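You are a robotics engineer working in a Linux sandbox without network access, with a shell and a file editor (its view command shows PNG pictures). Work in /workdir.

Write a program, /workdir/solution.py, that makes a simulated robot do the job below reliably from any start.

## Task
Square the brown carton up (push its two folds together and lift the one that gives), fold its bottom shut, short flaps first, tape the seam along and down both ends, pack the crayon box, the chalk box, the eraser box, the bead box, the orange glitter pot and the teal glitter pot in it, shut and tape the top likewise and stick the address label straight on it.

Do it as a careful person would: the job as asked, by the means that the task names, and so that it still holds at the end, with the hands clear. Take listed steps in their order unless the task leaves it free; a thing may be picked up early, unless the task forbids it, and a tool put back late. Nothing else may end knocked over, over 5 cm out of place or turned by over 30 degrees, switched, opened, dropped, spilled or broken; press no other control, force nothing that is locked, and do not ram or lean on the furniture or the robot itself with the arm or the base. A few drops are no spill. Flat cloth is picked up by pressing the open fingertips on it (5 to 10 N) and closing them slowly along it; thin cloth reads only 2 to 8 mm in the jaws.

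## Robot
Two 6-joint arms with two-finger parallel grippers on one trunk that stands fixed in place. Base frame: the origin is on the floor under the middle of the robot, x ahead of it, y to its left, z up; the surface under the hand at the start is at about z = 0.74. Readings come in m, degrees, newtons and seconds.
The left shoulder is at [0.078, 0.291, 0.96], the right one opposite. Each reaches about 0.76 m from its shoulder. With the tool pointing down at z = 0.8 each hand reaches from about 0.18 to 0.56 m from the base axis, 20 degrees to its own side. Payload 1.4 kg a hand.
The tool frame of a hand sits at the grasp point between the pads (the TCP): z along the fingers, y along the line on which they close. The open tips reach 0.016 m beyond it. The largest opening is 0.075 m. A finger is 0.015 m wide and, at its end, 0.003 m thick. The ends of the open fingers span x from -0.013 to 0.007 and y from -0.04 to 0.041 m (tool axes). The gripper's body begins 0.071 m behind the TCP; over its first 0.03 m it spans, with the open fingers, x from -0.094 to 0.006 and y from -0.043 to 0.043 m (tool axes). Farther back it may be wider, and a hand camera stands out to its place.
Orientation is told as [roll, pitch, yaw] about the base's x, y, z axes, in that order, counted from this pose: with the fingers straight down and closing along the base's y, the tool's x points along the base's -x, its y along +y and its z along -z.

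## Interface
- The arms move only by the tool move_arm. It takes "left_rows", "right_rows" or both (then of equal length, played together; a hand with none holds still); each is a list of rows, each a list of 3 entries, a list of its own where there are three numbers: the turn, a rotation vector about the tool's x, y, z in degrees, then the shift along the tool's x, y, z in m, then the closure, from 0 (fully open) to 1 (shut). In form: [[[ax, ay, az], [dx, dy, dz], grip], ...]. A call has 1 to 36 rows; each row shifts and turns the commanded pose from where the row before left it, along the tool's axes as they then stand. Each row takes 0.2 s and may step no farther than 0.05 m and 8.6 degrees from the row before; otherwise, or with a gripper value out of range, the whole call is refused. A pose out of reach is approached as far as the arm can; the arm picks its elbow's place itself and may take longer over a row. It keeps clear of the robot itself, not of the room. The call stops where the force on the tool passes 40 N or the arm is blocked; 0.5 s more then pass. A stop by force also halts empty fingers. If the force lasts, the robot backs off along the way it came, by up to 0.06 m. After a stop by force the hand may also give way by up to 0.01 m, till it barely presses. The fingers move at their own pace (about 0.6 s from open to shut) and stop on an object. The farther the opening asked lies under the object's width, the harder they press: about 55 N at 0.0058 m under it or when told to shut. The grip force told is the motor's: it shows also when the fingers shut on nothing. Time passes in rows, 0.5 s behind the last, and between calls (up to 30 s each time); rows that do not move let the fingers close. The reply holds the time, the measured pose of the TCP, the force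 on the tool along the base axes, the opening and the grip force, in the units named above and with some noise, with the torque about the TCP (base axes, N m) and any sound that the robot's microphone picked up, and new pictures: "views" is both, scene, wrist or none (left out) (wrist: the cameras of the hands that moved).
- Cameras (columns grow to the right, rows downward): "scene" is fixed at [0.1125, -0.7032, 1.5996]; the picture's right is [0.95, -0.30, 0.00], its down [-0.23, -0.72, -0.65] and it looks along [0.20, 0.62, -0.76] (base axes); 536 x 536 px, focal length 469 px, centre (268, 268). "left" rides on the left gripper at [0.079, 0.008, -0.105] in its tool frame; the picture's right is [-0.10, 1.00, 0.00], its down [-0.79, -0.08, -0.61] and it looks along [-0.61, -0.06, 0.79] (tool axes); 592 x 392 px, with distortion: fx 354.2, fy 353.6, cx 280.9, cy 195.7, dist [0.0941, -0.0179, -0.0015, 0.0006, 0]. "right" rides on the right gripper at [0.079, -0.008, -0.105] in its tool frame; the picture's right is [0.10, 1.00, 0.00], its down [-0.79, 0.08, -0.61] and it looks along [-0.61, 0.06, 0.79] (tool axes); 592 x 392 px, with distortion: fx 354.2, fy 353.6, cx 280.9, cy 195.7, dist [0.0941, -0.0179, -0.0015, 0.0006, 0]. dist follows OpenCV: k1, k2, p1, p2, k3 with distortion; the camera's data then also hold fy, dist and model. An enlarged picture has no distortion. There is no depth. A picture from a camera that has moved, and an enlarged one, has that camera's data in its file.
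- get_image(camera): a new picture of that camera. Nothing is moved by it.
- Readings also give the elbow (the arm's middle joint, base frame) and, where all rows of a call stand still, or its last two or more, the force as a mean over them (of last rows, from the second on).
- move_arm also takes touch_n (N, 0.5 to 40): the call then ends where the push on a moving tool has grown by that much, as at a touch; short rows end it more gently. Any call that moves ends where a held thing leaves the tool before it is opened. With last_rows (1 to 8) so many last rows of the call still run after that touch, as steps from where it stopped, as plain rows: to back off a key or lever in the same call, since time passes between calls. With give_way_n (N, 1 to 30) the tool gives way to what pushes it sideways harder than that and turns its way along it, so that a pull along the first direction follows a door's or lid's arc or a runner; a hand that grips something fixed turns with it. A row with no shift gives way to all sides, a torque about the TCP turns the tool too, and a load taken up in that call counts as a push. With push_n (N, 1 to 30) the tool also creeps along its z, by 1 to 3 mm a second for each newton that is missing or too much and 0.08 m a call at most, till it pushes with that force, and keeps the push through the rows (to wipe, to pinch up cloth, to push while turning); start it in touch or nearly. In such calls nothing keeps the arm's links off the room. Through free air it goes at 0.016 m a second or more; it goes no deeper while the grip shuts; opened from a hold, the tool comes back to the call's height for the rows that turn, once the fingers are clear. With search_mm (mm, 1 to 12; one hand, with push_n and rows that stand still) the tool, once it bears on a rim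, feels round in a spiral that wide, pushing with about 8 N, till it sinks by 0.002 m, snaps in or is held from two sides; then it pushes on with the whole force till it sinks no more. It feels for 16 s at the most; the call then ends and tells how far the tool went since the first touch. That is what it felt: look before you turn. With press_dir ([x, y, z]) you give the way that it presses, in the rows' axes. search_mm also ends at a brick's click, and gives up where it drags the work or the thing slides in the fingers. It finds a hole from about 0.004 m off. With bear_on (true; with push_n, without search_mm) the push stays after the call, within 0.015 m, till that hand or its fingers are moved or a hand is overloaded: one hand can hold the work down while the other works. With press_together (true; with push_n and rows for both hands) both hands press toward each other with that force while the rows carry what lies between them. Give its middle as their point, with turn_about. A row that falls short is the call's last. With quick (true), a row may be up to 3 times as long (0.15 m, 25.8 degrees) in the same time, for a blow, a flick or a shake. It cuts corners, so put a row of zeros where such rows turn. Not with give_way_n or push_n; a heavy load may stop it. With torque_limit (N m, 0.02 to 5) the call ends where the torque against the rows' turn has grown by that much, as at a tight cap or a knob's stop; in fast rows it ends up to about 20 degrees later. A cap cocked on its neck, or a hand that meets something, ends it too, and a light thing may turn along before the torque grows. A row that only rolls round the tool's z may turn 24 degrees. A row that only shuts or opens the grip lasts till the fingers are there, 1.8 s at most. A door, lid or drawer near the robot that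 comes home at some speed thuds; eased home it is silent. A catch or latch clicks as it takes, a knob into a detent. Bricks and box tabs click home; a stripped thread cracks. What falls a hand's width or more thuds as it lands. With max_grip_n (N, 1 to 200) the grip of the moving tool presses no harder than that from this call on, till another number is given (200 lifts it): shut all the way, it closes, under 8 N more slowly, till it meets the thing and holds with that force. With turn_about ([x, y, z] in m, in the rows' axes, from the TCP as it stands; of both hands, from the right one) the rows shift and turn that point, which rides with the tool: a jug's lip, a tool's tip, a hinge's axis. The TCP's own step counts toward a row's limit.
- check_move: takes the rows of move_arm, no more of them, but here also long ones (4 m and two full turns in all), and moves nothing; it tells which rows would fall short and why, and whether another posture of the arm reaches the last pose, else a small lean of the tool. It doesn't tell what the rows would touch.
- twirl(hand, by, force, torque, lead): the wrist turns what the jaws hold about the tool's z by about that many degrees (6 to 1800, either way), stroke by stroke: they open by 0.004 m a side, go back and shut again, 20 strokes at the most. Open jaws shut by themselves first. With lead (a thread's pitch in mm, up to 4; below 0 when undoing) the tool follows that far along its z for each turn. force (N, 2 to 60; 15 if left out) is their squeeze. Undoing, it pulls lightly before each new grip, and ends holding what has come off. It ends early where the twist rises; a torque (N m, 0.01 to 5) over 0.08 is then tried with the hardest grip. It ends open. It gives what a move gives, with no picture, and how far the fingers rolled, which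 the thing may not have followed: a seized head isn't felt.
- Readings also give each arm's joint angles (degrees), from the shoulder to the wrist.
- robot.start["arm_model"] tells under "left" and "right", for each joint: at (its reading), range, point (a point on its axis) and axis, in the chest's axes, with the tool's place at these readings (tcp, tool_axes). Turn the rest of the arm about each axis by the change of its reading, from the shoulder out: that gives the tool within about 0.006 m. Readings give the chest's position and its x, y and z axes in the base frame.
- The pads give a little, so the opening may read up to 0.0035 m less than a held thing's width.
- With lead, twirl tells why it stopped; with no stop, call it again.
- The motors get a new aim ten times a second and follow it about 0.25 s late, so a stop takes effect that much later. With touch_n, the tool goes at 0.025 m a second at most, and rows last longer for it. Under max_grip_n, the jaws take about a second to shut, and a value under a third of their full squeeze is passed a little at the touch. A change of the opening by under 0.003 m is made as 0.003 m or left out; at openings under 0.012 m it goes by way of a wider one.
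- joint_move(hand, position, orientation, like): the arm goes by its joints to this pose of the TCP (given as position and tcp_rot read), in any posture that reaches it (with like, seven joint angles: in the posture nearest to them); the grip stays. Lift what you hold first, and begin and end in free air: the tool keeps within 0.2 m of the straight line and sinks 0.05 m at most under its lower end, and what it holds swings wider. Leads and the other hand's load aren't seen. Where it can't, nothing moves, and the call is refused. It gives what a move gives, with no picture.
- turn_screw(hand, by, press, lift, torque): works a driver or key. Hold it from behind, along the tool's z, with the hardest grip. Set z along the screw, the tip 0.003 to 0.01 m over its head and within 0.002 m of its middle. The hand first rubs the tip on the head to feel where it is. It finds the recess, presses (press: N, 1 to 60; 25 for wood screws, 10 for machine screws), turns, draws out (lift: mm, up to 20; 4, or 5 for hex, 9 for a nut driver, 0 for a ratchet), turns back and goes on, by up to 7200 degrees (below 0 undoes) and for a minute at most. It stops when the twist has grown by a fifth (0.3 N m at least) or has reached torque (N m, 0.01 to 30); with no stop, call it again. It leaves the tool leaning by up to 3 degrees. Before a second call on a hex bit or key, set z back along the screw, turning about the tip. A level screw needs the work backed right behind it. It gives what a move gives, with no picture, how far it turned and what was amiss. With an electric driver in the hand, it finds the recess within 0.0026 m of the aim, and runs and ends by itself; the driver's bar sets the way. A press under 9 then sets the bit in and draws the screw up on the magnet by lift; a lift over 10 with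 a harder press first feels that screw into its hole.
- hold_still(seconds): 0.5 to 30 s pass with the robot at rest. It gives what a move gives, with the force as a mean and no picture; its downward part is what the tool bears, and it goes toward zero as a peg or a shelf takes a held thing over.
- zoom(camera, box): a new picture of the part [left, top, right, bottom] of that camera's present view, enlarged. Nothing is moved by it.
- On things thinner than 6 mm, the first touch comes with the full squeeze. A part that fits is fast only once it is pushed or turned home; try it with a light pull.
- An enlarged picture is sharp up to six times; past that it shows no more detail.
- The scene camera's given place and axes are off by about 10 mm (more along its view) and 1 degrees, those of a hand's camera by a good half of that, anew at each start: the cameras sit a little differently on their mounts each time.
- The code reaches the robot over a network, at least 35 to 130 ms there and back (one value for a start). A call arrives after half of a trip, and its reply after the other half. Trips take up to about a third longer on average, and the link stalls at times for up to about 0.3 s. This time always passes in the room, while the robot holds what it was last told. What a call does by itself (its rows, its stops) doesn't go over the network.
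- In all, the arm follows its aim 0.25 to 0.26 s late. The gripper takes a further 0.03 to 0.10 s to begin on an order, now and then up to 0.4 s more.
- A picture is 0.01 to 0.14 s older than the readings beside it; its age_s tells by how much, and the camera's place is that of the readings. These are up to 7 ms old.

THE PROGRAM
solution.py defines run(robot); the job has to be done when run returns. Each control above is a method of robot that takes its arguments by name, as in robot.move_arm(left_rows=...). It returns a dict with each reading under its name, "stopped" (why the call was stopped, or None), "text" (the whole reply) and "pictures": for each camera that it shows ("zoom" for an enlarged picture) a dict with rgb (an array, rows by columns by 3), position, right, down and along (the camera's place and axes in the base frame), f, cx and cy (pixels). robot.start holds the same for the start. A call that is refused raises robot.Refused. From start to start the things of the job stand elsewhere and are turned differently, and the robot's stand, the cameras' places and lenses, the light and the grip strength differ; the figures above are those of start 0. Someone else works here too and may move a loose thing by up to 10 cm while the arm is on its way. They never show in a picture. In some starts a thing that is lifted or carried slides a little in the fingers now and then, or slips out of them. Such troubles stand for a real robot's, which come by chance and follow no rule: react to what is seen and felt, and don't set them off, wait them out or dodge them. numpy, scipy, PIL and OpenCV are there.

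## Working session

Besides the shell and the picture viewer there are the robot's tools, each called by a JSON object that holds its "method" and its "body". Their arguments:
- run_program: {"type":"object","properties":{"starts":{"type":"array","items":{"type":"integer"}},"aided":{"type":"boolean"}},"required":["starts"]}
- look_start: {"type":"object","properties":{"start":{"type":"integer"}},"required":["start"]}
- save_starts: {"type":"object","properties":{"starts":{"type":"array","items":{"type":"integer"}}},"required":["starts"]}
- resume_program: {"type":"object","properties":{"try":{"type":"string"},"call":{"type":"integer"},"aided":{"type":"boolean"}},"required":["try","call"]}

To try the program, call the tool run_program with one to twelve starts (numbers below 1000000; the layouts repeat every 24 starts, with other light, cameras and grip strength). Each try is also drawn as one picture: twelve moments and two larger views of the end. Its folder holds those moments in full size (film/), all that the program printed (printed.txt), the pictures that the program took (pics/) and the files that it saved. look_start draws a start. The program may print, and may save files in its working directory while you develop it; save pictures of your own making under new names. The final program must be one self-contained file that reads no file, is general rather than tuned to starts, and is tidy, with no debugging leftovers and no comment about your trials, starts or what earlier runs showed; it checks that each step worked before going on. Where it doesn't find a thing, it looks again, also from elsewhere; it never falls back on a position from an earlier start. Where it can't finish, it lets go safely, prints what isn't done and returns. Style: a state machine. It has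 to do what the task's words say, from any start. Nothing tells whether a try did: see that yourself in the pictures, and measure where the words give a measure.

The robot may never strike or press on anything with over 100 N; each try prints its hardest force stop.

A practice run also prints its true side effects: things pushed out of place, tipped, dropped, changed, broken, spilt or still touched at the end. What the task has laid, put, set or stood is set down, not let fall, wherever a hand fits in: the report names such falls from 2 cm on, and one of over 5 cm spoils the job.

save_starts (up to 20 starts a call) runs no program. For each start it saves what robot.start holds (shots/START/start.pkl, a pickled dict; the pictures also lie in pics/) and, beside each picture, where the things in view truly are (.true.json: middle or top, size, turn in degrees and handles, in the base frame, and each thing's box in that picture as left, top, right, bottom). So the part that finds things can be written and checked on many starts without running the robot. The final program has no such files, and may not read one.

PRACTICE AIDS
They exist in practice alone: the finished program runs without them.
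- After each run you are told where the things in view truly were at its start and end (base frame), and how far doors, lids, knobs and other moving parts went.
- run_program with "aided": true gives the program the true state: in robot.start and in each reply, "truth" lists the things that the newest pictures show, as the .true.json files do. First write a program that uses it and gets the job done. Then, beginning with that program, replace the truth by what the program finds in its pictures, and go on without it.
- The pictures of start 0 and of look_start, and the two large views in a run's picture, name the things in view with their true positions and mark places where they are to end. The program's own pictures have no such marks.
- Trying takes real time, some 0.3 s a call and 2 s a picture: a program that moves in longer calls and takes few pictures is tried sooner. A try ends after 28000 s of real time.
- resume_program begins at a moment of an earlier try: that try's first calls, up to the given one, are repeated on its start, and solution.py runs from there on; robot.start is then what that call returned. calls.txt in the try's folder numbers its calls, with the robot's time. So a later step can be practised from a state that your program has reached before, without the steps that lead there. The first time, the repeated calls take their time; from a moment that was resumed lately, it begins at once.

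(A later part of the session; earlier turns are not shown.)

View /workdir/tmp/m.png

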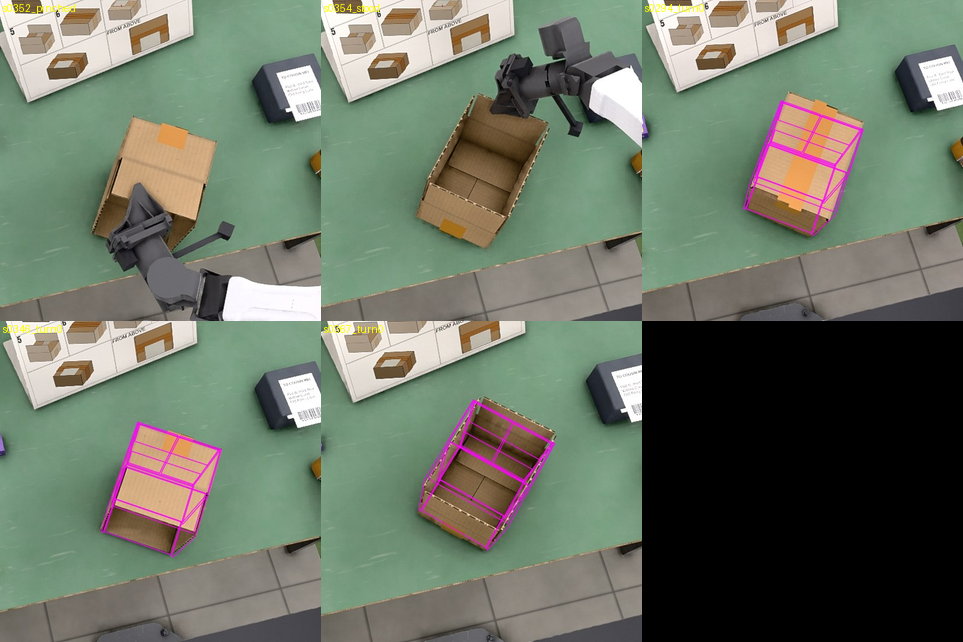

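```bash
cd /workdir
cat src/g5_pack.py src/g6_label.py
```

```text
# ---------------------------------------------------------------- packing
#
# The hand with its camera is nearly as long as the carton. It lays the flat boxes in the far half, leaning
# far over and wholly inside, and stands the pots at the near end with its camera outside the near flap.

Good = namedtuple("Good", "size goes_to tilts")
Grip = namedtuple("Grip", "turn along height tilt skew lean")
FLOOR, DIVIDE = -.040, .004
GENTLE = 12
GOODS = {"crayon box": Good(vec(.092, .052, .02), vec(.047, -.027, 0), (34, 46)),
         "chalk box": Good(vec(.084, .044, .024), vec(.051, .031, 0), (34, 46)),
         "eraser box": Good(vec(.07, .045, .028), vec(.058, -.025, .02), (34, 46)),
         "bead box": Good(vec(.06, .04, .03), vec(.062, .03, .024), (34, 46)),
         "orange glitter pot": Good(vec(.038, .038, .042), vec(-.07, -.027, 0), (-6, 14)),
         "teal glitter pot": Good(vec(.038, .038, .042), vec(-.07, .027, 0), (-6, 14))}


def is_round(good):
    return good.size[0] == good.size[1]


def solid(good, place):
    return block(place, good.size * vec(-.5, -.5, 0), good.size * vec(.5, .5, 1))


def rim(good):
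    """Points round the bottom and the top of a thing."""
    if is_round(good):
        return np.array([vec(cos(a) / 2, sin(a) / 2, z) for a in range(0, 360, 45) for z in (0, 1)]) * good.size
    return corners_of(solid(good, BASE))


def gripping(grip):
    """The tool pose of a grip in the thing's frame. Closing jaws take the skew and the lean out of it."""
    return tip_at(rot(Z, grip.turn) @ vec(grip.along, 0, grip.height),
                  rot(Z, grip.turn + grip.skew) @ rot(X, grip.lean) @ pointing(0, grip.tilt))


def section(good, grip):
    """How much of the opening a thing takes up."""
    width = good.size[1] if grip.turn % 180 == 0 else good.size[0]
    return width / cos(grip.skew) + .015 * abs(sin(grip.skew))


def grips(good, to_pack):
    """All grips on a thing, or only those in which it can be packed."""
    length, _, height = good.size
    if is_round(good):
        return [Grip(turn, 0, .028 if tilt < 30 else .024, tilt, 0, 0)
                for turn in range(0, 360, 10) for tilt in range(0, 29 if to_pack else 57, 4)]
    ends = [length / 2 - .02] + ([] if to_pack else [0, .024 - length / 2])
    options = [Grip(turn, along, height / 2 - .003 + .0003 * abs(lean), tilt, skew, lean)
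               for turn in range(0, 360, 180 if to_pack else 90) for along in (ends if turn % 180 == 0 else [0])
               for tilt in range(26 if to_pack else 2, 51, 4) for skew in range(-30, 31, 6) for lean in range(-12, 13, 6)]
    return [grip for grip in options if section(good, grip) < .065]


def best_grip(body, name, place, to_pack):
    """The best grip on a thing where it lies, and the room that it leaves."""
    good = GOODS[name]
    options = grips(good, to_pack)
    around = [part for key, thing in body.things.items() if key != name for part in getattr(thing, "panels", [thing])]
    poses = stack([place @ gripping(grip) for grip in options])
    rooms = np.min([body.ease("left", poses.shifted(up * Z), around, width=opening(good), touched=[TABLE_TOP])
                    for up in (0, .06)], 0)
    liked = np.mean(good.tilts)
    best = np.argmin(crowding(rooms[:, None], 12) + [
        .5 * abs(grip.tilt - liked) + .03 * grip.skew ** 2 + .15 * grip.lean ** 2 for grip in options])
    log("  grip", name, to_pack, options[best], round(rooms[best]))
    return options[best], rooms[best]


def opening(good):
    return min(good.size[1] + .028, WIDEST)


def over_good(body, name, place, grip):
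    good = GOODS[name]
    body.approach("left", (place @ gripping(grip)).shifted(.06 * Z), closure(max(opening(good), section(good, grip) + .02)), 0)


def pick(body, name, place, grip):
    """From above a thing, take it up gently; tell whether the jaws hold it."""
    good, arm = GOODS[name], body.left
    pose = place @ gripping(grip)
    width = section(good, grip._replace(skew=0))
    body.move(left=pose.shifted((good.size[2] - grip.height + .008) * Z), speed=.1)
    body.settle("left")
    body.move(left=pose, speed=.06)
    body.settle("left", tries=1)
    body.shut("left", GENTLE)
    arms("shut", ["left"])
    del body.things[name]
    grip = grip._replace(skew=0, lean=0, height=grip.height + (arm.tip - pose @ TIP)[2])
    arm.carry(gripping(grip).inverse(), np.c_[rim(good), np.full(len(rim(good)), .002)], .4, good.size[2] / 2 * Z)
    body.move(left=pose.shifted(.08 * Z), speed=.1)
    return abs(arm.width - width) < .006


def release(body, pose):
    arm = body.left
    body.move(left=pose, speed=.05)
    body.settle("left", tries=1)
    arm.carry()
    body.move(left=[closure(arm.width + .014)] * 3, max_grip_n=200)


def set_aside(body, name, places):
    """Put the held thing down at the best of these places, turned so that it can be taken up for packing."""
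    good, arm = GOODS[name], body.left
    tool = arm.held.inverse()
    turn = heading(tool.R[:, 1]) - 90
    places = [level(x, y, TABLE, heading((x - .06, y - .3)) + swing - turn) for x, y in places for swing in (-30, 0, 30)]
    again = gripping(Grip(turn, good.size[0] / 2 - .02, good.size[2] / 2, np.mean(good.tilts), 0, 0))
    around = body.solids[1:]
    rooms = np.transpose([body.ease("left", stack([place @ pose for place in places]).shifted(up * Z), around, width=WIDEST)
                          for pose, up in ((tool, 0), (tool, .08), (again, 0))])
    best = np.argmin(crowding(rooms, 22) + [20 * norm(place.p - arm.tip) for place in places])
    place = places[best]
    log("  aside", place.p, round(place.yaw), ints(rooms[best]))
    body.travel("left", (place @ tool).shifted(.08 * Z))
    body.move(left=(place @ tool).shifted(.015 * Z), speed=.1)
    body.settle("left")
    release(body, place @ tool)
    body.things[name] = solid(good, place)
    body.move(left=arm.aimed.shifted(.07 * Z), speed=.1)
    return place


def way_in(body, carton, good):
    """Tool poses from the held thing's place in the carton up to above the flaps."""
    arm, sides = body.left, carton.walls + carton.flaps_up(None)
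    points = arm.held @ rim(good)
    middle = points.mean(0)
    turns = np.array([rot(Z, swing) @ rot(X, lean) @ pointing(0, tilt) for swing in range(-12, 13, 4)
                      for lean in range(-16, 17, 4) for tilt in np.linspace(*good.tilts, 5)])
    lowest = (turns @ (points - middle).T)[:, 2].min(1)
    tilted = np.degrees(np.arccos((turns @ arm.held.R)[:, 2, 2].clip(-1, 1)))
    shifts = vec(*[(x, y, z) for x in np.arange(-.012, .013, .003) for y in (-.006, -.003, 0, .003, .006)
                   for z in (np.arange(0, .03, .004) if is_round(good) else [0])])
    places = (good.goes_to + FLOOR * Z - lowest[:, None] * Z - turns @ middle)[:, None] + shifts
    poses = Pose(carton.pose @ places.reshape(-1, 3), carton.pose.R @ np.repeat(turns, len(shifts), 0))
    more = dict(obstacles=sides, width=arm.width + .014)
    rooms = body.ease("left", poses, **more)
    across = places[:, :, 1:2] + (turns @ points.T)[:, None, 1]
    over_the_middle = np.maximum(np.sign(good.goes_to[1]) * (DIVIDE - across), 0).max(-1)
    best = np.argmin(crowding(rooms[:, None], 13) + (.08 * tilted[:, None] ** 2 + (1500 * over_the_middle) ** 2
                                                     + np.abs(shifts) @ vec(300, 300, 2500)).ravel())
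    way = [Pose(poses.p[best], poses.R[best])]
    log("  in", ints(1000 * carton.pose.local(way[0] @ TIP)), "room", round(rooms[best]), "tilted", round(tilted[best // len(shifts)]), "up", shifts[best % len(shifts)], "over %.0f yaw %.0f" % (1000 * over_the_middle.ravel()[best], wrap(heading((turns[best // len(shifts)] @ arm.held.R)[:, 0]), 180)), ints(100 * turns[best // len(shifts)][:, 2]))
    steps = vec(*[(x / 1000, y / 1000, .024) for x in range(-12, 13, 3) for y in range(-12, 13, 3)] * 2)
    tilts = np.repeat([0, 4], len(steps) // 2)
    while (way[-1] @ points)[:, 2].min() < carton.hinge(LEFT).p[2] + FLAP + .02:
        ahead = [tip_at(way[-1] @ TIP + part * steps @ carton.pose.R.T, Rotation.from_rotvec(
            -part * tilts[:, None] * carton.pose.R[:, 1], degrees=True).as_matrix() @ way[-1].R) for part in (1, .5, 1.5)]
        rooms = np.min([body.ease("left", poses, **more) for poses in ahead], 0)
        best = np.argmin(crowding(rooms[:, None], 24) + 300 * np.abs(steps).sum(1) + 2 * tilts)
        way.append(Pose(ahead[0].p[best], ahead[0].R[best]))
    return way


def put_in(body, carton, name):
    """Set the held thing down in the carton."""
    way = way_in(body, carton, GOODS[name])
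    body.travel("left", way[-1].shifted(.015 * Z))
    body.move(left=way[-1], speed=.08)
    body.settle("left"); dbg("above")
    body.move(left=way[-2:0:-1], speed=.06); dbg("in")
    release(body, way[0]); dbg("let go")
    body.move(left=way[1:], speed=.08)


# ---------------------------------------------------------------- the label
#
# The label's frame: x from the end that stands out of the feeder to the other, z up.

LABEL = vec(.114, .076)
LABEL_HEIGHT, FREE_LENGTH = TABLE + .075, .101
LAYING = (48, 38, 28, 18, 10)


def feeder_under(label):
    return block(label, (-.033, -.06, -.075), (.085, .06, -.001))


def put_finger(body, hand, points, carton, force, partners):
    """Press shut fingertips on the lid at the first of these points; give tool axes that suit them all."""
    arm = body.arms[hand]
    R = body.attitude(hand, [points[0] + .03 * Z, *points[::-1]], [TABLE_TOP] + body.surroundings,
                      [[carton.hull]] * (len(points) + 1), partners)
    if arm.force.any():
        body.move(**{hand: [FREE, arm.aimed.shifted(.04 * Z)]}, speed=.08)
    body.approach(hand, tip_at(points[0] + .025 * Z, R), 1, 0)
    body.move(**{hand: [tip_at(points[0], R), -force * Z]}, speed=.05)
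    return R


class Labelling:
    """The right hand pinches the label's free end, draws it off, and lays it from its other end on.

    The pinch has a bearing in the label's plane and one or the other finger on top. The hand cannot be
    held level, so the held end is pitched and twisted, at the feeder and over the lid, as far as needed."""

    def __init__(self, body, label, carton):
        self.body, self.label, self.carton = body, label, carton
        others = [TABLE_TOP] + [thing for name, thing in body.things.items() if name not in ("carton", "feeder")]
        at_feeder = [(pitch, twist) for pitch in (0, 10, 20, 30, 40) for twist in (0, 10, 20, 30, 38)]
        at_lid = [(turn, pitch, twist) for turn in (0, 180) for pitch in (20, 30, 40) for twist in (0, 10, 20, 28)]
        steep, plans = ATTITUDES[ATTITUDES[:, 2, 2] < -.6][::2], []
        for pinch in [(bearing, flip) for bearing in range(-100, 101, 10) for flip in (1, -1)]:
            picks = body.easiest("right", [self.drawing(pinch, *bend) for bend in at_feeder], others + [carton.hull],
                                 width=.02, touched=[feeder_under(label)])
            lays = body.easiest("right", [[self.choose(pinch, *bend).pose(LAYING[0], .012), self.pose(LAYING[-1])]
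                                          for bend in at_lid], others + [feeder_under(label)], width=.01,
                                touched=[carton.hull])
            pick_costs = crowding(picks[:, None], 14) + [.01 * pitch ** 2 + .02 * twist ** 2 for pitch, twist in at_feeder]
            lay_costs = crowding(lays[:, None], 14) + [.005 * pitch ** 2 + .1 * twist ** 2 for _, pitch, twist in at_lid]
            pick, lay = pick_costs.argmin(), lay_costs.argmin()
            if min(picks[pick], lays[lay]) > -3:
                self.choose(pinch, *at_lid[lay])
                pin = body.ease("left", tip_at(self.pin, steep), width=0, touched=[carton.hull],
                                partner=body.right.angles(self.pose(LAYING[-1]))).max()
                plans.append((pick_costs[pick] + lay_costs[lay] + crowding(vec(pin), 16), pinch, at_feeder[pick], at_lid[lay], ints(vec(picks[pick], lays[lay], pin))))
        if not plans:
            raise Trouble("the label is out of reach")
        _, pinch, pick, lay, _ = min(plans)
        log("  label", min(plans))
        self.way = self.drawing(pinch, *pick)
        self.choose(pinch, *lay)

    @staticmethod
    def holding(point, pinch, pitch, twist):
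        """The hand in the label's axes, with the middle of the held end at a point."""
        bearing, flip = pinch
        R = rot(Y, pitch) @ rot(X, -np.sign(bearing) * twist) @ rot(Z, bearing) @ axes(X, y=flip * Z)
        return tip_at(point - .021 * np.clip(bearing / 40, -1, 1) * Y, R)

    def drawing(self, pinch, pitch, twist):
        """The hand before the label, on it, and drawing it out and up."""
        on = self.holding(-.045 * X, pinch, pitch, twist)
        return [self.label @ on.shifted(by) for by in
                (-.03 * unit(on.R[:, 2] * vec(1, 1, 0)), 0, vec(-.02, 0, .015), vec(-.025, 0, .11))]

    def choose(self, pinch, turn, pitch, twist):
        self.hold = pinch, pitch, twist
        self.place = self.aim = self.carton.pose @ level(0, -.028, HINGE_HEIGHT[LEFT] + SKIN, turn)
        return self

    @property
    def pin(self):
        return self.place @ vec(.032, 0, .001) + .012 * self.carton.pose.R[:, 1]

    def pose(self, slope, above=0.0):
        """The hand while the label slopes down to its place on the lid."""
        pinch, pitch, twist = self.hold
        held = vec(LABEL[0] / 2 - FREE_LENGTH * cos(slope), 0, FREE_LENGTH * sin(slope) + above + .0003 * twist)
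        return self.aim @ self.holding(held, pinch, max(pitch, slope - 18), twist)

    def take(self):
        body = self.body
        before, on, *drawn = self.way
        body.approach("right", before, closure(.03), 0)
        body.move(right=on, speed=.05)
        body.settle("right")
        body.move(right=[1] * 4)
        body.move(right=drawn, speed=.04)
        body.right.carry(self.holding(np.zeros(3), self.hold[0], 0, 0).inverse(), vec((.04, 0, -.02, .045), (.08, 0, -.045, .045)))

    def bring(self):
        self.body.travel("right", self.pose(LAYING[0], .05), pace=.7)
        self.body.right.carry()
        self.lower()

    def lower(self):
        """Until the far end just lies on the lid, where it does not stick yet."""
        self.body.move(right=self.pose(LAYING[0], .012), speed=.08)
        self.body.settle("right")
        self.body.move(right=[self.pose(slope) for slope in LAYING[:3]], speed=.04)
        self.body.settle("right", tries=1)

    def correct(self, seen):
        """Lift it off again and lay it so that what is seen comes to its place."""
        self.body.move(right=self.pose(LAYING[1], .012), speed=.04)
        self.aim = self.place @ seen.inverse() @ self.aim
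        self.lower()

    def stick(self):
        body, place = self.body, self.place
        body.move(right=[self.pose(slope) for slope in LAYING[3:]], speed=.04)
        put_finger(body, "left", [self.pin], self.carton, 7, [body.right.q])
        body.move(right=[closure(.016)] * 3)
        away = unit(-body.right.aimed.R[:, 2] * vec(1, 1, 0) - place.R[:, 0])
        body.move(right=body.right.aimed.shifted(.045 * away + .012 * Z), speed=.04)
        body.move(left=[FREE, body.left.aimed.shifted(.04 * Z)], speed=.08)
        body.park("left", "right")

    def smooth(self):
        """The left hand holds the carton while the right one strokes the label down, from the middle line out."""
        body = self.body
        strokes = [[self.place @ vec(x, y, .001) for x in (.048, -.062)] for y in (0, -.025, .025)]
        ends = [point for stroke in strokes for point in stroke]
        put_finger(body, "left", [self.carton.pose @ vec(0, .055, HINGE_HEIGHT[LEFT] + SKIN)], self.carton, 10,
                   body.right.angles(stack([tip_at(point, pointing(60, 25)) for point in ends])))
        R = put_finger(body, "right", ends, self.carton, 6, [body.left.q])
        for k, (start, end) in enumerate(strokes):
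            if k:
                body.move(right=[tip_at(start + .015 * Z, R), tip_at(start, R), -6 * Z], speed=.08)
            body.move(right=(tip_at(end, R), 2 * unit(end - start) - 6 * Z), speed=.06); log("   stroke", ints(1000 * self.place.local(body.right.tip)))
            body.move(right=(tip_at(end + .015 * Z, R), FREE), speed=.08)
        body.move(left=[FREE, body.left.aimed.shifted(.04 * Z)], speed=.08)
```

```bash
cd /workdir; awk '/== tape/,/== check_tape/' runs/104_start14/log.txt | grep -E 'trim|heard' | cut -c1-110 | head -48
```

```text
  #239 t453 move_arm !!  heard: rip
  #239 (-116,-55,-15,3,0) (-116,1,-55) trim (0,-1,8)
  #240 (-115,-51,-15,5,0) (-115,1,-51) trim (0,-1,13)
  #241 t455 move_arm !!  heard: rip
  #241 (-113,-35,-15,5,0) (-113,1,-35) trim (0,-2,18)
  #242 (-112,-15,-15,5,0) (-112,-1,-15) trim (0,-2,18)
  #243 t457 move_arm !!  heard: rip
  #243 (-76,8,-10,4,0) (-76,2,8) trim (0,-3,9)
  #244 (-49,7,-5,1,-3) (-49,4,7) trim (-14,-5,-5)
  #245 t462 move_arm !!  heard: rip, rip
  #245 (-41,7,15,0,-6) (-41,-5,7) trim (0,-2,-5)
  #246 t463 move_arm !!  heard: rip
  #246 (-21,7,20,0,-6) (-21,0,7) trim (1,-1,-5)
  #253 t481 move_arm !!  heard: rip
  #253 (12,7,28,0,-6) (12,2,7) trim (0,-3,-5)
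  #254 t483 move_arm !!  heard: rip
  #254 (46,7,36,0,-6) (46,0,7) trim (0,-3,-5)
  #255 t485 move_arm !!  heard: rip
  #255 (75,7,44,0,-6) (75,1,7) trim (0,-3,-5)
  #256 t487 move_arm !!  heard: rip
  #256 (96,8,50,0,-6) (96,0,8) trim (1,-4,-5)
  #257 (101,8,52,0,-3) (101,0,8) trim (2,-3,-5)
  #258 (108,6,52,0,-3) (108,-1,6) trim (2,-3,-5)
  #259 (125,-15,52,0,-3) (125,1,-15) trim (-4,-3,-5)
  #260 t491 move_arm !!  heard: rip
  #260 (116,-22,52,-9,0) (116,8,-22) trim (0,-8,0)
  #261 t492 move_arm !!  heard: rip
  #261 (115,-29,52,-9,0) (115,3,-29) trim (0,-10,-1)
  #262 (115,-39,52,-9,0) (115,0,-39) trim (0,-10,-3)
  #263 t495 move_arm !!  heard: snap
  #263 (113,-42,38,-7,0) (113,-6,-42) trim (0,-6,-3)
  #264 (119,-40,25,-7,0) (119,-9,-40) trim (0,-1,-4)
```

```bash
cd /workdir; python3 - <<'E'
exec(open('dev/ed.py').read())
between('g3_tape','        self.roll(wall, -LEG, -15, 3)','        self.trim[2] = 0\n','''        self.trim[2] = .008
        self.roll(wall, -LEG, -15, 3)
        wall = self.roller[0]
        for z in (-LEG, -.031, *np.arange(-.021, .02, .003)):
            self.roll(wall, z, -15, 5)
            if z > -.02 and self.roller[0] > wall + .009:
                break
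''')
sub('g3_tape','''        x, _, z = self.roller
        if abs(x) < END - .005 and z < -.005:''','''        log("  #%d" % self.body.robot.calls, ints(vec(1000 * x, 1000 * z, lean, push_x, push_z)), ints(1000 * self.roller), "trim", ints(1000 * self.trim))
        if abs(self.roller[0]) < END - .005 and self.roller[2] < -.005:''')
between('g3_tape','''            raise Trouble("the carton has given way to the gun")''','    def begin(','''            raise Trouble("the carton has given way to the gun")

''')
sub('g1_square','''CARTON_CLAMPS = [(vec(-LONG / 2 - .006, 0, 0), vec(LONG / 2 + .006, 0, 0))] + [
    (vec(x, SHORT / 2 + .006, 0), vec(x, -SHORT / 2 - .006, 0)) for x in (-.06, 0, .06)]''','''CARTON_CLAMPS = [(vec(-LONG / 2 - .003, 0, 0), vec(LONG / 2 + .003, 0, 0))] + [
    (vec(x, SHORT / 2 + .003, 0), vec(x, -SHORT / 2 - .003, 0)) for x in (-.06, 0, .06)]''')
sub('g1_square','def slide(body, way, shape, clamps, press):','def slide(body, way, shape, clamps, force, down=0.0):')
sub('g1_square','''    `press` is the force toward the other finger (x) and upward (z). Returns how many frames it has come by."""''','''    Returns how many frames it has come by."""''')
between('g1_square','        body.move(*([(pose, press[0]','        last = [poses','        body.clamp(poses[0][:count], poses[1][:count], force, down)\n')
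sub('g1_square','- .016 * inward[0, k]), 1, 0)','- .018 * inward[0, k]), 1, 0)')
sub('g1_square','-.016 * inward','-.018 * inward',0)
sub('h_job','FLAT_CLAMPS, vec(5, 0, -2))','FLAT_CLAMPS, 8, 2)')
sub('h_job','CARTON_CLAMPS, 4 * X)','CARTON_CLAMPS, 9)')
E
cat > dev/y1.py <<'E'
def experiment(job, body):
    drive(job, (), 1)
E
dev/b.sh dev/y1.py runs/115_start14/ck_0367_centre.pkl
```

```text
resume: runs/115_start14/ck_0367_centre.pkl
```

{"method": "resume_program", "body": {"try": "115_start14", "call": 367, "aided": true}}

```text
start 14: the program ran to its end; ended at 1188 s after 217 calls; force stops 0; side effects: none; picture: runs/116_start14/film.png
truly, at the start (base frame, m): brown carton middle [0.458, 0.111, 0.742], turned -97.0 degrees; crayon box middle [0.397, 0.357, 0.75], turned -139.0 degrees; brown carton inside top [0.419, 0.116, 0.818], turned -97.0 degrees; chalk box middle [0.515, 0.395, 0.752], turned -133.0 degrees; eraser box middle [0.652, 0.281, 0.754], turned -88.0 degrees; bead box middle [0.668, 0.488, 0.755], turned 157.0 degrees; orange glitter pot middle [0.612, 0.379, 0.761], turned -89.0 degrees; teal glitter pot middle [0.458, 0.507, 0.761], turned 27.0 degrees; address label middle [0.58, -0.406, 0.815], turned -89.0 degrees; brown carton back bottom flap middle [0.357, -0.027, 0.751], turned to 0.0 degrees (shut 90.0, open 0.0); brown carton back wall middle [0.44, -0.037, 0.751], turned to 178.0 degrees (shut 90.0, open 0.0); brown carton front bottom flap middle [0.375, 0.122, 0.742], turned to 0.0 degrees (shut 90.0, open 0.0); brown carton left bottom flap middle [0.383, 0.151, 0.748], turned to 0.0 degrees (shut 90.0, open 0.0); brown carton left wall middle [0.462, 0.141, 0.748], turned to 2.0 degrees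 (shut 90.0, open 0.0); brown carton back top flap middle [0.523, -0.048, 0.751], turned to 0.0 degrees (shut 90.0, open 0.0); brown carton front top flap middle [0.542, 0.101, 0.742], turned to 0.0 degrees (shut 90.0, open 0.0)
truly, at the end (base frame, m): brown carton middle [0.426, -0.11, 0.787], turned 134.0 degrees; crayon box middle [0.497, -0.11, 0.757], turned 135.0 degrees; brown carton inside top [0.481, -0.056, 0.748], turned 134.0 degrees; chalk box middle [0.538, -0.071, 0.759], turned 137.0 degrees; eraser box middle [0.499, -0.113, 0.781], turned 128.0 degrees; bead box middle [0.548, -0.076, 0.786], turned 143.0 degrees; orange glitter pot middle [0.403, -0.02, 0.768], turned -136.0 degrees; teal glitter pot middle [0.449, 0.012, 0.768], turned -30.0 degrees; address label middle [0.58, -0.406, 0.815], turned -89.0 degrees; red tape gun middle [0.316, -0.487, 0.769], turned 48.0 degrees
truly, parts that move: brown carton back bottom flap turns from 90 (shut) to 0 (open) degrees: 0 at the start, 0 to 90.2 on the way, 90.1 at the end; brown carton back wall turns from 90 (shut) to 0 (open) degrees: 178 at the start, 92.3 to 178 on the way, 92.3 at the end; brown carton front bottom flap turns from 90 (shut) to 0 (open) degrees: 0 at the start, 0 to 90.2 on the way, 90.1 at the end; brown carton left bottom flap turns from 90 (shut) to 0 (open) degrees: 0 at the start, 0 to 89.9 on the way, 89.8 at the end; brown carton left wall turns from 90 (shut) to 0 (open) degrees: 2 at the start, 2 to 87.7 on the way, 87.7 at the end; brown carton back top flap turns from 90 (shut) to 0 (open) degrees: 0 at the start, -0.3 to 0 on the way, -0.3 at the end; brown carton front top flap turns from 90 (shut) to 0 (open) degrees: 0 at the start, 0 to 1.5 on the way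, 1.1 at the end; brown carton left top flap turns from 90 (shut) to 0 (open) degrees: -0 at the start, -7.2 to -0 on the way, -1.3 at the end
pack: the carton is not as expected
failed: olution.py", line 2836, in pack
    name = next(name for name, step in PACK.items() if step in self.todo)
StopIteration

state pack todo 3
```

```bash
cd /workdir; dev/l.sh 4 .5 inside tape_ label_ trouble | grep -v trim | cut -c1-150 | grep -vE 'above|let go| in l|rip$' | tail -130
```

```text
/workdir/runs/116_start14
== centre #367 t707 wall 0
== pack #367 t707 wall 0
  grip crayon box True Grip(turn=0, along=np.float64(0.026), height=np.float64(0.007), tilt=38, skew=0, lean=0) 34
  grip crayon box True Grip(turn=0, along=np.float64(0.026), height=np.float64(0.007), tilt=38, skew=0, lean=0) 34
   #372 crayon box (391,357) 41 o0.33 c1.13 s0.39 err (-6,0) 0
#381 t724 shut l (410,373,745) e(0,-1,-1) r(0,0,-1) f(7,4,-12) w52 F12 L(27,9,-35)
 
   #393 carton (472,-47,788) -44 th90 (1,1,3,-1) o0.90 c1.88 s1.00 | 
       crayon box (56,-22,-31) 0 0
== centre #393 t750 wall 47
== pack #393 t750 wall 47
  grip chalk box True Grip(turn=0, along=np.float64(0.022000000000000002), height=np.float64(0.009000000000000001), tilt=38, skew=0, lean=0) 32
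  grip chalk box True Grip(turn=0, along=np.float64(0.022000000000000002), height=np.float64(0.009000000000000001), tilt=38, skew=0, lean=0) 32
   #398 chalk box (509,397) 47 o0.22 c1.09 s0.44 err (-6,2) 0
#407 t770 shut l (524,414,748) e(1,1,-1) r(0,-1,0) f(0,0,1) w44 F2 L(-1,11,-24)
 
   #420 carton (475,-53,788) -44 th90 (1,1,3,-1) o0.82 c1.77 s1.00 | 
   #424 carton (477,-51,788) -45 th90 (2,1,1,1) o0.85 c1.71 s1.84 |  Fb:90 Lb:90
       crayon box (55,-25,-31) 1 0
       chalk box (57,30,-29) 2 0
== centre #424 t814 wall 112
== pack #424 t814 wall 112
  grip eraser box True Grip(turn=0, along=np.float64(0.015000000000000003), height=np.float64(0.012799999999999999), tilt=46, skew=-24, lean=-6) 11
  grip eraser box True Grip(turn=0, along=np.float64(0.015000000000000003), height=np.float64(0.012799999999999999), tilt=46, skew=-24, lean=-6) 11
   #429 eraser box (647,281) 91 o0.37 c1.45 s0.56 err (-5,0) -1
#438 t838 shut l (650,295,750) e(5,-1,-2) r(0,-1,0) f(0,0,-1) w45 F10 L(25,-7,-11)
 
   #450 carton (475,-52,788) -45 th90 (3,-1,3,0) o0.80 c1.75 s1.00 | 
   #454 carton (475,-50,788) -44 th90 (4,0,2,1) o0.83 c1.73 s1.83 |  Fb:90 Lb:90
   #458 carton (477,-51,788) -45 th90 (2,1,2,1) o0.86 c1.68 s2.71 |  Kb:90 Rb:90
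       crayon box (55,-25,-31) 1 0
       chalk box (57,30,-29) 2 0
       eraser box (58,-23,-7) -6 0
== centre #458 t893 wall 191
== pack #458 t893 wall 191
  grip bead box True Grip(turn=0, along=np.float64(0.009999999999999998), height=np.float64(0.012), tilt=46, skew=6, lean=0) 14
  grip bead box True Grip(turn=0, along=np.float64(0.009999999999999998), height=np.float64(0.012), tilt=46, skew=6, lean=0) 14
   #464 bead box (631,528) -22 o0.41 c1.48 s0.53 err (-6,-1) 1
== pack #464 t907 wall 200
  grip bead box True Grip(turn=0, along=np.float64(0.009999999999999998), height=np.float64(0.012), tilt=42, skew=6, lean=0) 12
  grip bead box True Grip(turn=0, along=np.float64(0.009999999999999998), height=np.float64(0.012), tilt=42, skew=6, lean=0) 12
   #470 bead box (631,530) -24 o0.53 c1.59 s1.00 err (-6,1) -1
#479 t923 shut l (641,525,750) e(1,0,-2) r(0,0,0) f(2,1,-3) w39 F4 L(20,9,-13)
 
   #492 carton (476,-53,788) -45 th90 (2,1,4,0) o0.79 c1.75 s1.00 | 
   #496 carton (474,-52,788) -45 th90 (4,0,4,0) o0.83 c1.72 s1.83 |  Fb:90 Lb:90
   #500 carton (476,-52,788) -45 th90 (3,1,3,1) o0.85 c1.67 s2.69 |  Kb:90 Rb:90
       crayon box (55,-26,-31) 0 0
       chalk box (57,30,-29) 2 0
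       eraser box (59,-27,-7) -7 0
       bead box (67,34,-2) 8 0
== centre #500 t980 wall 277
== pack #500 t980 wall 277
  grip orange glitter pot True Grip(turn=0, along=0, height=0.028, tilt=20, skew=0, lean=0) 12
  grip orange glitter pot True Grip(turn=0, along=0, height=0.028, tilt=20, skew=0, lean=0) 12
   #506 orange glitter pot (609,381) 0 o0.70 c1.65 s1.67 err (-3,2) 0
#515 t1003 shut l (608,381,771) e(0,0,3) r(0,0,0) f(1,0,-3) w37 F7 L(16,-7,-9)
 
   #528 carton (474,-53,788) -44 th90 (2,0,4,-1) o0.79 c1.74 s1.00 | 
   #532 carton (475,-51,788) -46 th90 (4,0,4,1) o0.83 c1.72 s1.83 |  Fb:90 Lb:90
   #536 carton (476,-52,788) -45 th90 (3,1,4,0) o0.85 c1.67 s2.67 |  Kb:90 Rb:90
       crayon box (56,-26,-31) 0 0
       chalk box (57,31,-29) 2 0
       eraser box (59,-26,-7) -7 0
       bead box (68,34,-2) 8 0
       orange glitter pot (-70,-17,-20) 85 0
== centre #536 t1063 wall 359
== pack #536 t1063 wall 359
  grip teal glitter pot True Grip(turn=0, along=0, height=0.028, tilt=4, skew=0, lean=0) 22
  grip teal glitter pot True Grip(turn=0, along=0, height=0.028, tilt=4, skew=0, lean=0) 22
   #542 teal glitter pot (452,507) 0 o0.72 c1.60 s1.94 err (-6,0) 0
#551 t1085 shut l (453,508,767) e(2,2,0) r(0,-1,0) f(0,0,-3) w37 F9 L(18,-7,-12)
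 
   #564 carton (475,-53,788) -45 th90 (3,0,3,-1) o0.77 c1.72 s1.00 | 
   #568 carton (474,-53,788) -44 th90 (4,0,4,-1) o0.80 c1.69 s1.83 |  Fb:90 Lb:90
   #572 carton (476,-52,788) -45 th90 (4,1,3,1) o0.83 c1.66 s2.67 |  Kb:90 Rb:90
   #573 carton (476,-54,788) -45 th90 (4,1,3,0) o0.77 c1.73 s1.00 | 
   #577 carton (475,-53,788) -44 th90 (4,1,3,0) o0.78 c1.64 s1.83 |  Fb:90 Lb:90
   #581 carton (476,-53,788) -44 th90 (3,1,3,0) o0.81 c1.61 s2.67 |  Kb:90 Rb:90
#581 t1180 trouble l (240,564,931) e(-2,2,-3) r(0,0,0) f(-1,-1,-1) w51 F2 L(10,9,10) | r (132,-601,932) e(1,1,-2) r(1,0,0) f(0,1,0) w39 F5 L(10,-9,10)
   #582 trouble 
TROUBLE pack the carton is not as expected
== pack #584 t1188 wall 482
Traceback (most recent call last):
  File "solution.py", line 3027, in run
    experiment(job, job.body)
    ~~~~~~~~~~^^^^^^^^^^^^^^^
  File "solution.py", line 3044, in experiment
    drive(job, (), 1)
    ~~~~~^^^^^^^^^^^^
  File "solution.py", line 3022, in drive
    checkpoint(); job.step()
                  ~~~~~~~~^^
  File "solution.py", line 2545, in step
    self.state = getattr(self, self.state)()
                 ~~~~~~~~~~~~~~~~~~~~~~~~~^^
  File "solution.py", line 2836, in pack
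    name = next(name for name, step in PACK.items() if step in self.todo)
StopIteration

end #584 t1188 wall 482 ['fold the top shut and tape it', 'stick the label on', 'put the tape gun back']
ls: cannot access 's*inside*.jpg': No such file or directory
ls: cannot access 's*tape_*.jpg': No such file or directory
ls: cannot access 's*label_*.jpg': No such file or directory
```

```bash
cd /workdir; python3 - <<'E'
exec(open('dev/ed.py').read())
sub('g7_see','if fit.own > .84 and fit.contrast > 1.4 else guess','if fit.own > .7 and fit.contrast > 1.4 else guess')
sub('g7_see','if fit.own > .84 and fit.contrast > 1.55 and fit.seen > .55:','if fit.own > .7 and fit.contrast > 1.55 and fit.seen > .55:')
sub('h_job','''        elif carton.lower == SHUT:
            return "centre"''','''        elif carton.lower == SHUT:
            if not near(carton.pose, self.work.pose, .01, 3.5):
                self.slide_carton(self.work.pose)
            return "centre"''')
sub('h_job','''            self.todo.remove(step)
''','''            self.todo.remove(step)
            self.visits.clear()
''')
between('h_job','    TRIES = {','    AFTER_TROUBLE','    TRIES = {"make_room": 16, "place_flat": 14, "square": 8, "true_up": 6, "centre": 12, "turn": 10, "pack": 8}\n')
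sub('h_job','self.TRIES.get(self.state, 4)','self.TRIES.get(self.state, 5)')
sub('h_job','AFTER_TROUBLE = {"fold": "review", "tape": "review", "lean": "review"}','AFTER_TROUBLE = {"fold": "review", "tape": "review", "lean": "review", "pack": "centre"}')
sub('h_job','''        to_pack = best_grip(body, name, place, True)[1] > 6
        if not self.take(name, to_pack):''','''        to_pack = best_grip(body, name, place, True)[1] > 6
        if not self.take(name, to_pack):''')
E
cat > dev/y7.py <<'E'
SNAPS = True
def experiment(job, body):
    job.visits.clear()
    job.see_carton()
    job.slide_carton(job.work.pose)
    job.state = 'centre'
    drive(job, (), 0)
E
dev/b.sh dev/y7.py runs/116_start14/ck_0584_pack.pkl
```

```text
resume: runs/116_start14/ck_0584_pack.pkl
```

{"method": "resume_program", "body": {"try": "116_start14", "call": 584, "aided": true}}

```text
start 14: the program ran to its end; ended at 1650 s after 235 calls; force stops 0; side effects: none; picture: runs/117_start14/film.png
truly, at the start (base frame, m): brown carton middle [0.458, 0.111, 0.742], turned -97.0 degrees; crayon box middle [0.397, 0.357, 0.75], turned -139.0 degrees; brown carton inside top [0.419, 0.116, 0.818], turned -97.0 degrees; chalk box middle [0.515, 0.395, 0.752], turned -133.0 degrees; eraser box middle [0.652, 0.281, 0.754], turned -88.0 degrees; bead box middle [0.668, 0.488, 0.755], turned 157.0 degrees; orange glitter pot middle [0.612, 0.379, 0.761], turned -89.0 degrees; teal glitter pot middle [0.458, 0.507, 0.761], turned 27.0 degrees; address label middle [0.58, -0.406, 0.815], turned -89.0 degrees; brown carton back bottom flap middle [0.357, -0.027, 0.751], turned to 0.0 degrees (shut 90.0, open 0.0); brown carton back wall middle [0.44, -0.037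, 0.751], turned to 178.0 degrees (shut 90.0, open 0.0); brown carton front bottom flap middle [0.375, 0.122, 0.742], turned to 0.0 degrees (shut 90.0, open 0.0); brown carton left bottom flap middle [0.383, 0.151, 0.748], turned to 0.0 degrees (shut 90.0, open 0.0); brown carton left wall middle [0.462, 0.141, 0.748], turned to 2.0 degrees (shut 90.0, open 0.0); brown carton back top flap middle [0.523, -0.048, 0.751], turned to 0.0 degrees (shut 90.0, open 0.0); brown carton front top flap middle [0.542, 0.101, 0.742], turned to 0.0 degrees (shut 90.0, open 0.0)
truly, at the end (base frame, m): brown carton middle [0.437, -0.112, 0.787], turned 144.0 degrees; address label middle [0.461, -0.072, 0.835], turned 54.0 degrees
truly, parts that move: brown carton back bottom flap turns from 90 (shut) to 0 (open) degrees: 0 at the start, 0 to 90.1 on the way, 90 at the end; brown carton back wall turns from 90 (shut) to 0 (open) degrees: 178 at the start, 92.3 to 178 on the way, 92.4 at the end; brown carton front bottom flap turns from 90 (shut) to 0 (open) degrees: 0 at the start, 0 to 90.1 on the way, 90 at the end; brown carton left bottom flap turns from 90 (shut) to 0 (open) degrees: 0 at the start, 0 to 89.8 on the way, 89.7 at the end; brown carton left wall turns from 90 (shut) to 0 (open) degrees: 2 at the start, 2 to 87.7 on the way, 87.6 at the end; brown carton back top flap turns from 90 (shut) to 0 (open) degrees: 0 at the start, -0.3 to 90.3 on the way, 90.2 at the end; brown carton front top flap turns from 90 (shut) to 0 (open) degrees: 0 at the start, 0 to 90.3 on the way, 90.2 at the end; brown carton right wall turns from 90 (shut) to 0 (open) degrees: 87.7 at the start, 87.7 to 87.7 on the way, 87.7 at the end
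state None todo 0
```

```bash
cd /workdir; dev/l.sh 4 .5 inside tape_ label_ trouble | cut -c1-170 | grep -vE 'above|let go| in l|rip$' | tail -130
```

```text
/workdir/runs/117_start14
   #585 carton (475,-54,788) -44 th90 (2,1,3,-1) o0.77 c1.72 s1.00 | 
  attitudes (18,20) (-13,-73,-67) (-13,-73,-67)
  attitudes (20,19) (66,56,-50) (66,56,-50)
  slide 2 of 2 (-60,80,0) (128,126)
#594 t1211 clamp l (485,49,777) e(-3,3,-11) r(0,2,0) f(-5,-8,1) w0 F12 L(-10,9,-10) | r (375,-71,784) e(-1,-3,-4) r(0,0,0) f(13,13,-10) w0 F11 L(10,-9,10)
   #595 clamp  Kb:90 Fb:90 Rb:90
#596 t1212 clamp l (485,48,777) e(-3,3,-11) r(0,2,0) f(-5,-8,1) w0 F10 L(-10,9,-10) | r (375,-71,784) e(-1,-3,-4) r(0,0,0) f(13,13,-10) w0 F11 L(10,-9,10)
   #597 clamp  Kb:90 Fb:90 Rb:90
#598 t1213 clamp l (463,53,777) e(-8,3,-11) r(1,3,0) f(-4,-8,1) w0 F14 L(-10,9,-10) | r (373,-79,780) e(-1,-3,-8) r(0,1,0) f(-2,1,8) w0 F6 L(-8,9,-10)
   #599 clamp  Kb:90 Fb:90 Rb:90
   #601 carton (470,-47,788) -36 th90 (2,1,1,2) o0.78 c1.73 s1.00 |  Kb:90 Fb:90 Rb:90
== centre #601 t1216 wall 34
== lean #601 t1216 wall 34
  hold right F (0.0, -32, 1) (19,24,27,9,24,37)
   #610 carton (477,-46,788) -37 th90 (3,26,3,-1) o0.74 c1.70 s1.00 | 
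== centre #610 t1249 wall 68
== fold #610 t1249 wall 68
  stance F (0.005, 15, -15) (19,16,16,16,16,16,16,15)
  stance N (0.005, 6, 0) (28,27,25,23,20,15,16,18)
  hold left L (-0.09, 60, -1) (21,33,31,24,21,8,12)
  hold left R (0.08, -56, 1) (49,48,43,39,15,40,43)
  attitude right (17,20,15,20,22,20,22,20,22,20,22,20,22,20,22,20,22,20,22) (31,26,-91)
#621 t1271 near l (243,559,931) e(1,-3,-3) r(0,0,1) f(-1,0,2) w0 F3 L(-10,9,10) | r (420,1,825) e(-6,4,-8) r(1,2,0) f(-2,-1,-8) w0 F11 L(-10,9,-10)
   #622 near  Kb:90 Rb:90
#637 t1296 toe l (468,57,823) e(-1,1,-5) r(0,1,0) f(3,-2,-6) w35 F6 L(10,9,-20) | r (462,3,836) e(2,-4,3) r(0,-1,0) f(-3,0,-5) w0 F9 L(10,-9,10)
   #638 toe  Rb:90
#639 t1297 foot l (455,67,882) e(3,-3,2) r(0,-1,0) f(-13,9,10) w35 F5 L(-10,9,10) | r (461,4,824) e(6,-7,-6) r(-1,-1,-1) f(-1,2,-6) w0 F11 L(-10,9,-10)
   #640 foot  Kb:90 Rb:90
#644 t1306 68 l (425,32,850) e(-1,-3,-1) r(-1,0,0) f(-2,1,0) w2 F6 L(10,-9,-10) | r (478,-11,918) e(-2,0,-8) r(0,1,0) f(1,-1,3) w0 F7 L(-10,9,-10)
   #645 68  Rb:90
#650 t1317 on l (426,32,849) e(-1,-3,-2) r(0,0,0) f(-1,1,0) w2 F2 L(10,-9,-10) | r (539,-59,862) e(-3,0,5) r(0,1,0) f(3,1,-11) w0 F13 L(16,9,-10)
   #651 on  Rb:90
#652 t1319 out l (380,6,864) e(-1,1,-7) r(0,0,0) f(-2,1,0) w20 F7 L(-10,9,10) | r (538,-61,851) e(-5,-2,-7) r(-1,1,0) f(1,0,-8) w0 F7 L(16,9,-10)
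   #653 out 
#654 t1320 flat l (379,7,865) e(-2,2,-5) r(0,0,0) f(-2,1,0) w20 F6 L(-10,9,10) | r (537,-62,839) e(-5,-3,0) r(-1,1,0) f(3,1,-11) w0 F11 L(16,9,-10)
#655 t1322 pinned l (379,7,865) e(-2,2,-5) r(0,0,0) f(-1,1,-1) w20 F5 L(-10,9,10) | r (538,-62,840) e(-4,-2,1) r(-1,0,0) f(2,1,-16) w0 F19 L(16,9,-10)
   #656 pinned  Lb:90
   #660 carton (475,-48,788) -36 th90 (90,90,3,90) o0.85 c1.57 s0.74 |  Kb:90 Lb:90
#661 t1341 leaned l (400,-19,903) e(3,-1,-3) r(0,-1,1) f(-5,7,4) w45 F4 L(-10,-9,10) | r (538,-61,839) e(-4,-2,1) r(-1,0,0) f(2,0,-16) w0 F19 L(16,9,-10)
   #662 leaned  Lb:90
   #666 carton (476,-48,788) -36 th90 (90,90,29,90) o0.78 c1.46 s0.54 |  Lb:90
#667 t1354 both l (424,-5,842) e(0,-5,6) r(-2,-1,0) f(1,0,-14) w70 F14 L(10,9,-17) | r (538,-61,839) e(-4,-2,1) r(-1,0,0) f(2,0,-16) w0 F17 L(16,9,-10)
   #668 both  Rb:90
== tape #669 t1356 wall 240
   #671 gun (318,-482) 49 o0.85 c1.41 s0.35 err (2,5) 1
#678 t1372 gun r (295,-535,743) e(1,-1,-2) r(0,0,0) f(0,0,-2) w22 F4 L(-9,9,-14)
   #680 carton (472,-45,788) -36 th90 (90,90,90,92) o0.88 c1.85 s0.78 |  Rb:90
  #688 (-121,-42,-15,3,0) (-118,2,-42) trim (0,-1,8)
  #689 (-118,-42,-15,5,0) (-119,0,-40) trim (0,-1,6)
  #690 (-118,-31,-15,5,0) (-118,0,-35) trim (0,-1,9)
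  #691 (-118,-21,-15,5,0) (-118,1,-23) trim (0,-1,10)
  #692 (-118,-18,-15,5,0) (-118,1,-23) trim (0,-2,13)
  #693 (-118,-15,-15,5,0) (-118,1,-15) trim (0,-2,13)
  #694 (-118,-12,-15,5,0) (-118,0,-14) trim (0,-3,14)
  #695 (-118,-9,-15,5,0) (-118,0,-9) trim (0,-3,14)
  #696 (-118,-6,-15,5,0) (-49,8,13) trim (0,-8,3)
  #697 (-49,12,-5,1,-3) (-26,-1,6) trim (-11,-7,-4)
  #698 (-20,12,20,0,-6) (-18,-7,6) trim (-1,-3,-4)
#698 t1404 begun l (424,-5,842) e(1,-5,6) r(-2,-1,0) f(1,0,-15) w70 F15 L(10,9,-17) | r (477,-8,1040) e(-1,0,-2) r(0,0,0) f(-1,-1,-4) w22 F5 L(-18,9,-10)
   #699 begun  Rb:90
  attitude left (20,18,11,17,20,16,20) (17,-94,-31)
#705 t1416 held l (507,2,843) e(-1,-1,4) r(-1,0,0) f(0,1,-17) w0 F20 L(10,9,-10) | r (476,-8,1040) e(-2,0,-2) r(0,0,0) f(-1,-1,-3) w22 F4 L(-18,9,-10)
   #706 held  Kb:90
  #707 (10,12,28,0,-6) (9,0,6) trim (-1,-3,-4)
  #708 (45,12,36,0,-6) (44,0,6) trim (0,-3,-4)
  #709 (75,12,44,0,-6) (72,-3,7) trim (2,-1,-4)
  #710 (99,12,50,0,-6) (95,1,6) trim (4,-2,-4)
  #711 (102,4,52,0,-3) (100,0,6) trim (5,-1,-4)
  #712 (106,4,52,0,-3) (113,0,-3) trim (1,-2,-4)
  #713 (113,-10,52,-3,-1) (113,8,-27) trim (-2,-6,5)
  #714 (113,-27,52,-9,0) (112,3,-31) trim (0,-8,7)
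  #715 (113,-31,52,-9,0) (112,1,-31) trim (0,-9,8)
  #716 (113,-42,52,-9,0) (112,-5,-35) trim (0,-6,3)
  #717 t1431 move_arm !!  heard: snap
  #717 (113,-42,38,-7,0) (112,-8,-38) trim (0,-1,1)
  #718 (113,-42,25,-7,0) (119,-9,-37) trim (0,5,-2)
#719 t1435 cut l (507,2,843) e(-1,-1,4) r(-1,0,0) f(0,1,-18) w0 F20 L(10,9,-10) | r (318,94,1074) e(2,0,-3) r(1,0,0) f(-6,-4,6) w22 F7 L(-10,-9,10)
   #720 cut  Kb:90
   #727 gun (316,-476) 49 o0.84 c1.40 s0.32 err (2,6) 0
== check_tape #730 t1462 wall 434
   #731 carton (474,-45,788) -37 th90 (90,90,95,92) o0.96 c1.95 s1.00 | 
== label #740 t1488 wall 456
   #742 feeder (578,-403) 2 o0.96 c1.59 s0.96 err (-2,3) 1
  label (np.float64(12.338910206888274), (-50, 1), (20, 0), (180, 40, 0), '(15,13,34)')
    label taken (-33,-2,81) yaw -3.5 tilt 34
    label laid (5,0,26) yaw -0.4 tilt 29
  attitude left (22,23,23) (10,-18,-98)
    label stuck (-4,1,-2) yaw 0.6 tilt 0
  attitude left (18,17,18,18,18,18,18,18) (-15,-85,-50)
  attitude right (30,26,36,22,28,27,32,26,36,20,28,27,32) (21,0,-98)
   stroke (-35,0,0)
   stroke (-37,-27,-1)
   stroke (-34,25,0)
    label smoothed (-6,1,-2) yaw 0.6 tilt 0
== return_gun #796 t1613 wall 610
   #797 carton (477,-47,788) -36 th90 (90,90,90,90) o0.73 c1.69 s1.00 | 
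   #802 gun (314,-476) 49 o0.89 c1.53 s0.53 err (0,6) 0
#809 t1631 gun r (292,-531,743) e(1,-2,-2) r(0,0,0) f(1,0,-5) w22 F7 L(10,9,-20)
   #818 gun (510,-242) -4 o0.86 c1.57 s0.51 err (0,5) 1
== None #819 t1650 wall 648
end #819 t1650 wall 648 []
ls: cannot access 's*inside*.jpg': No such file or directory
ls: cannot access 's*trouble*.jpg': No such file or directory
```

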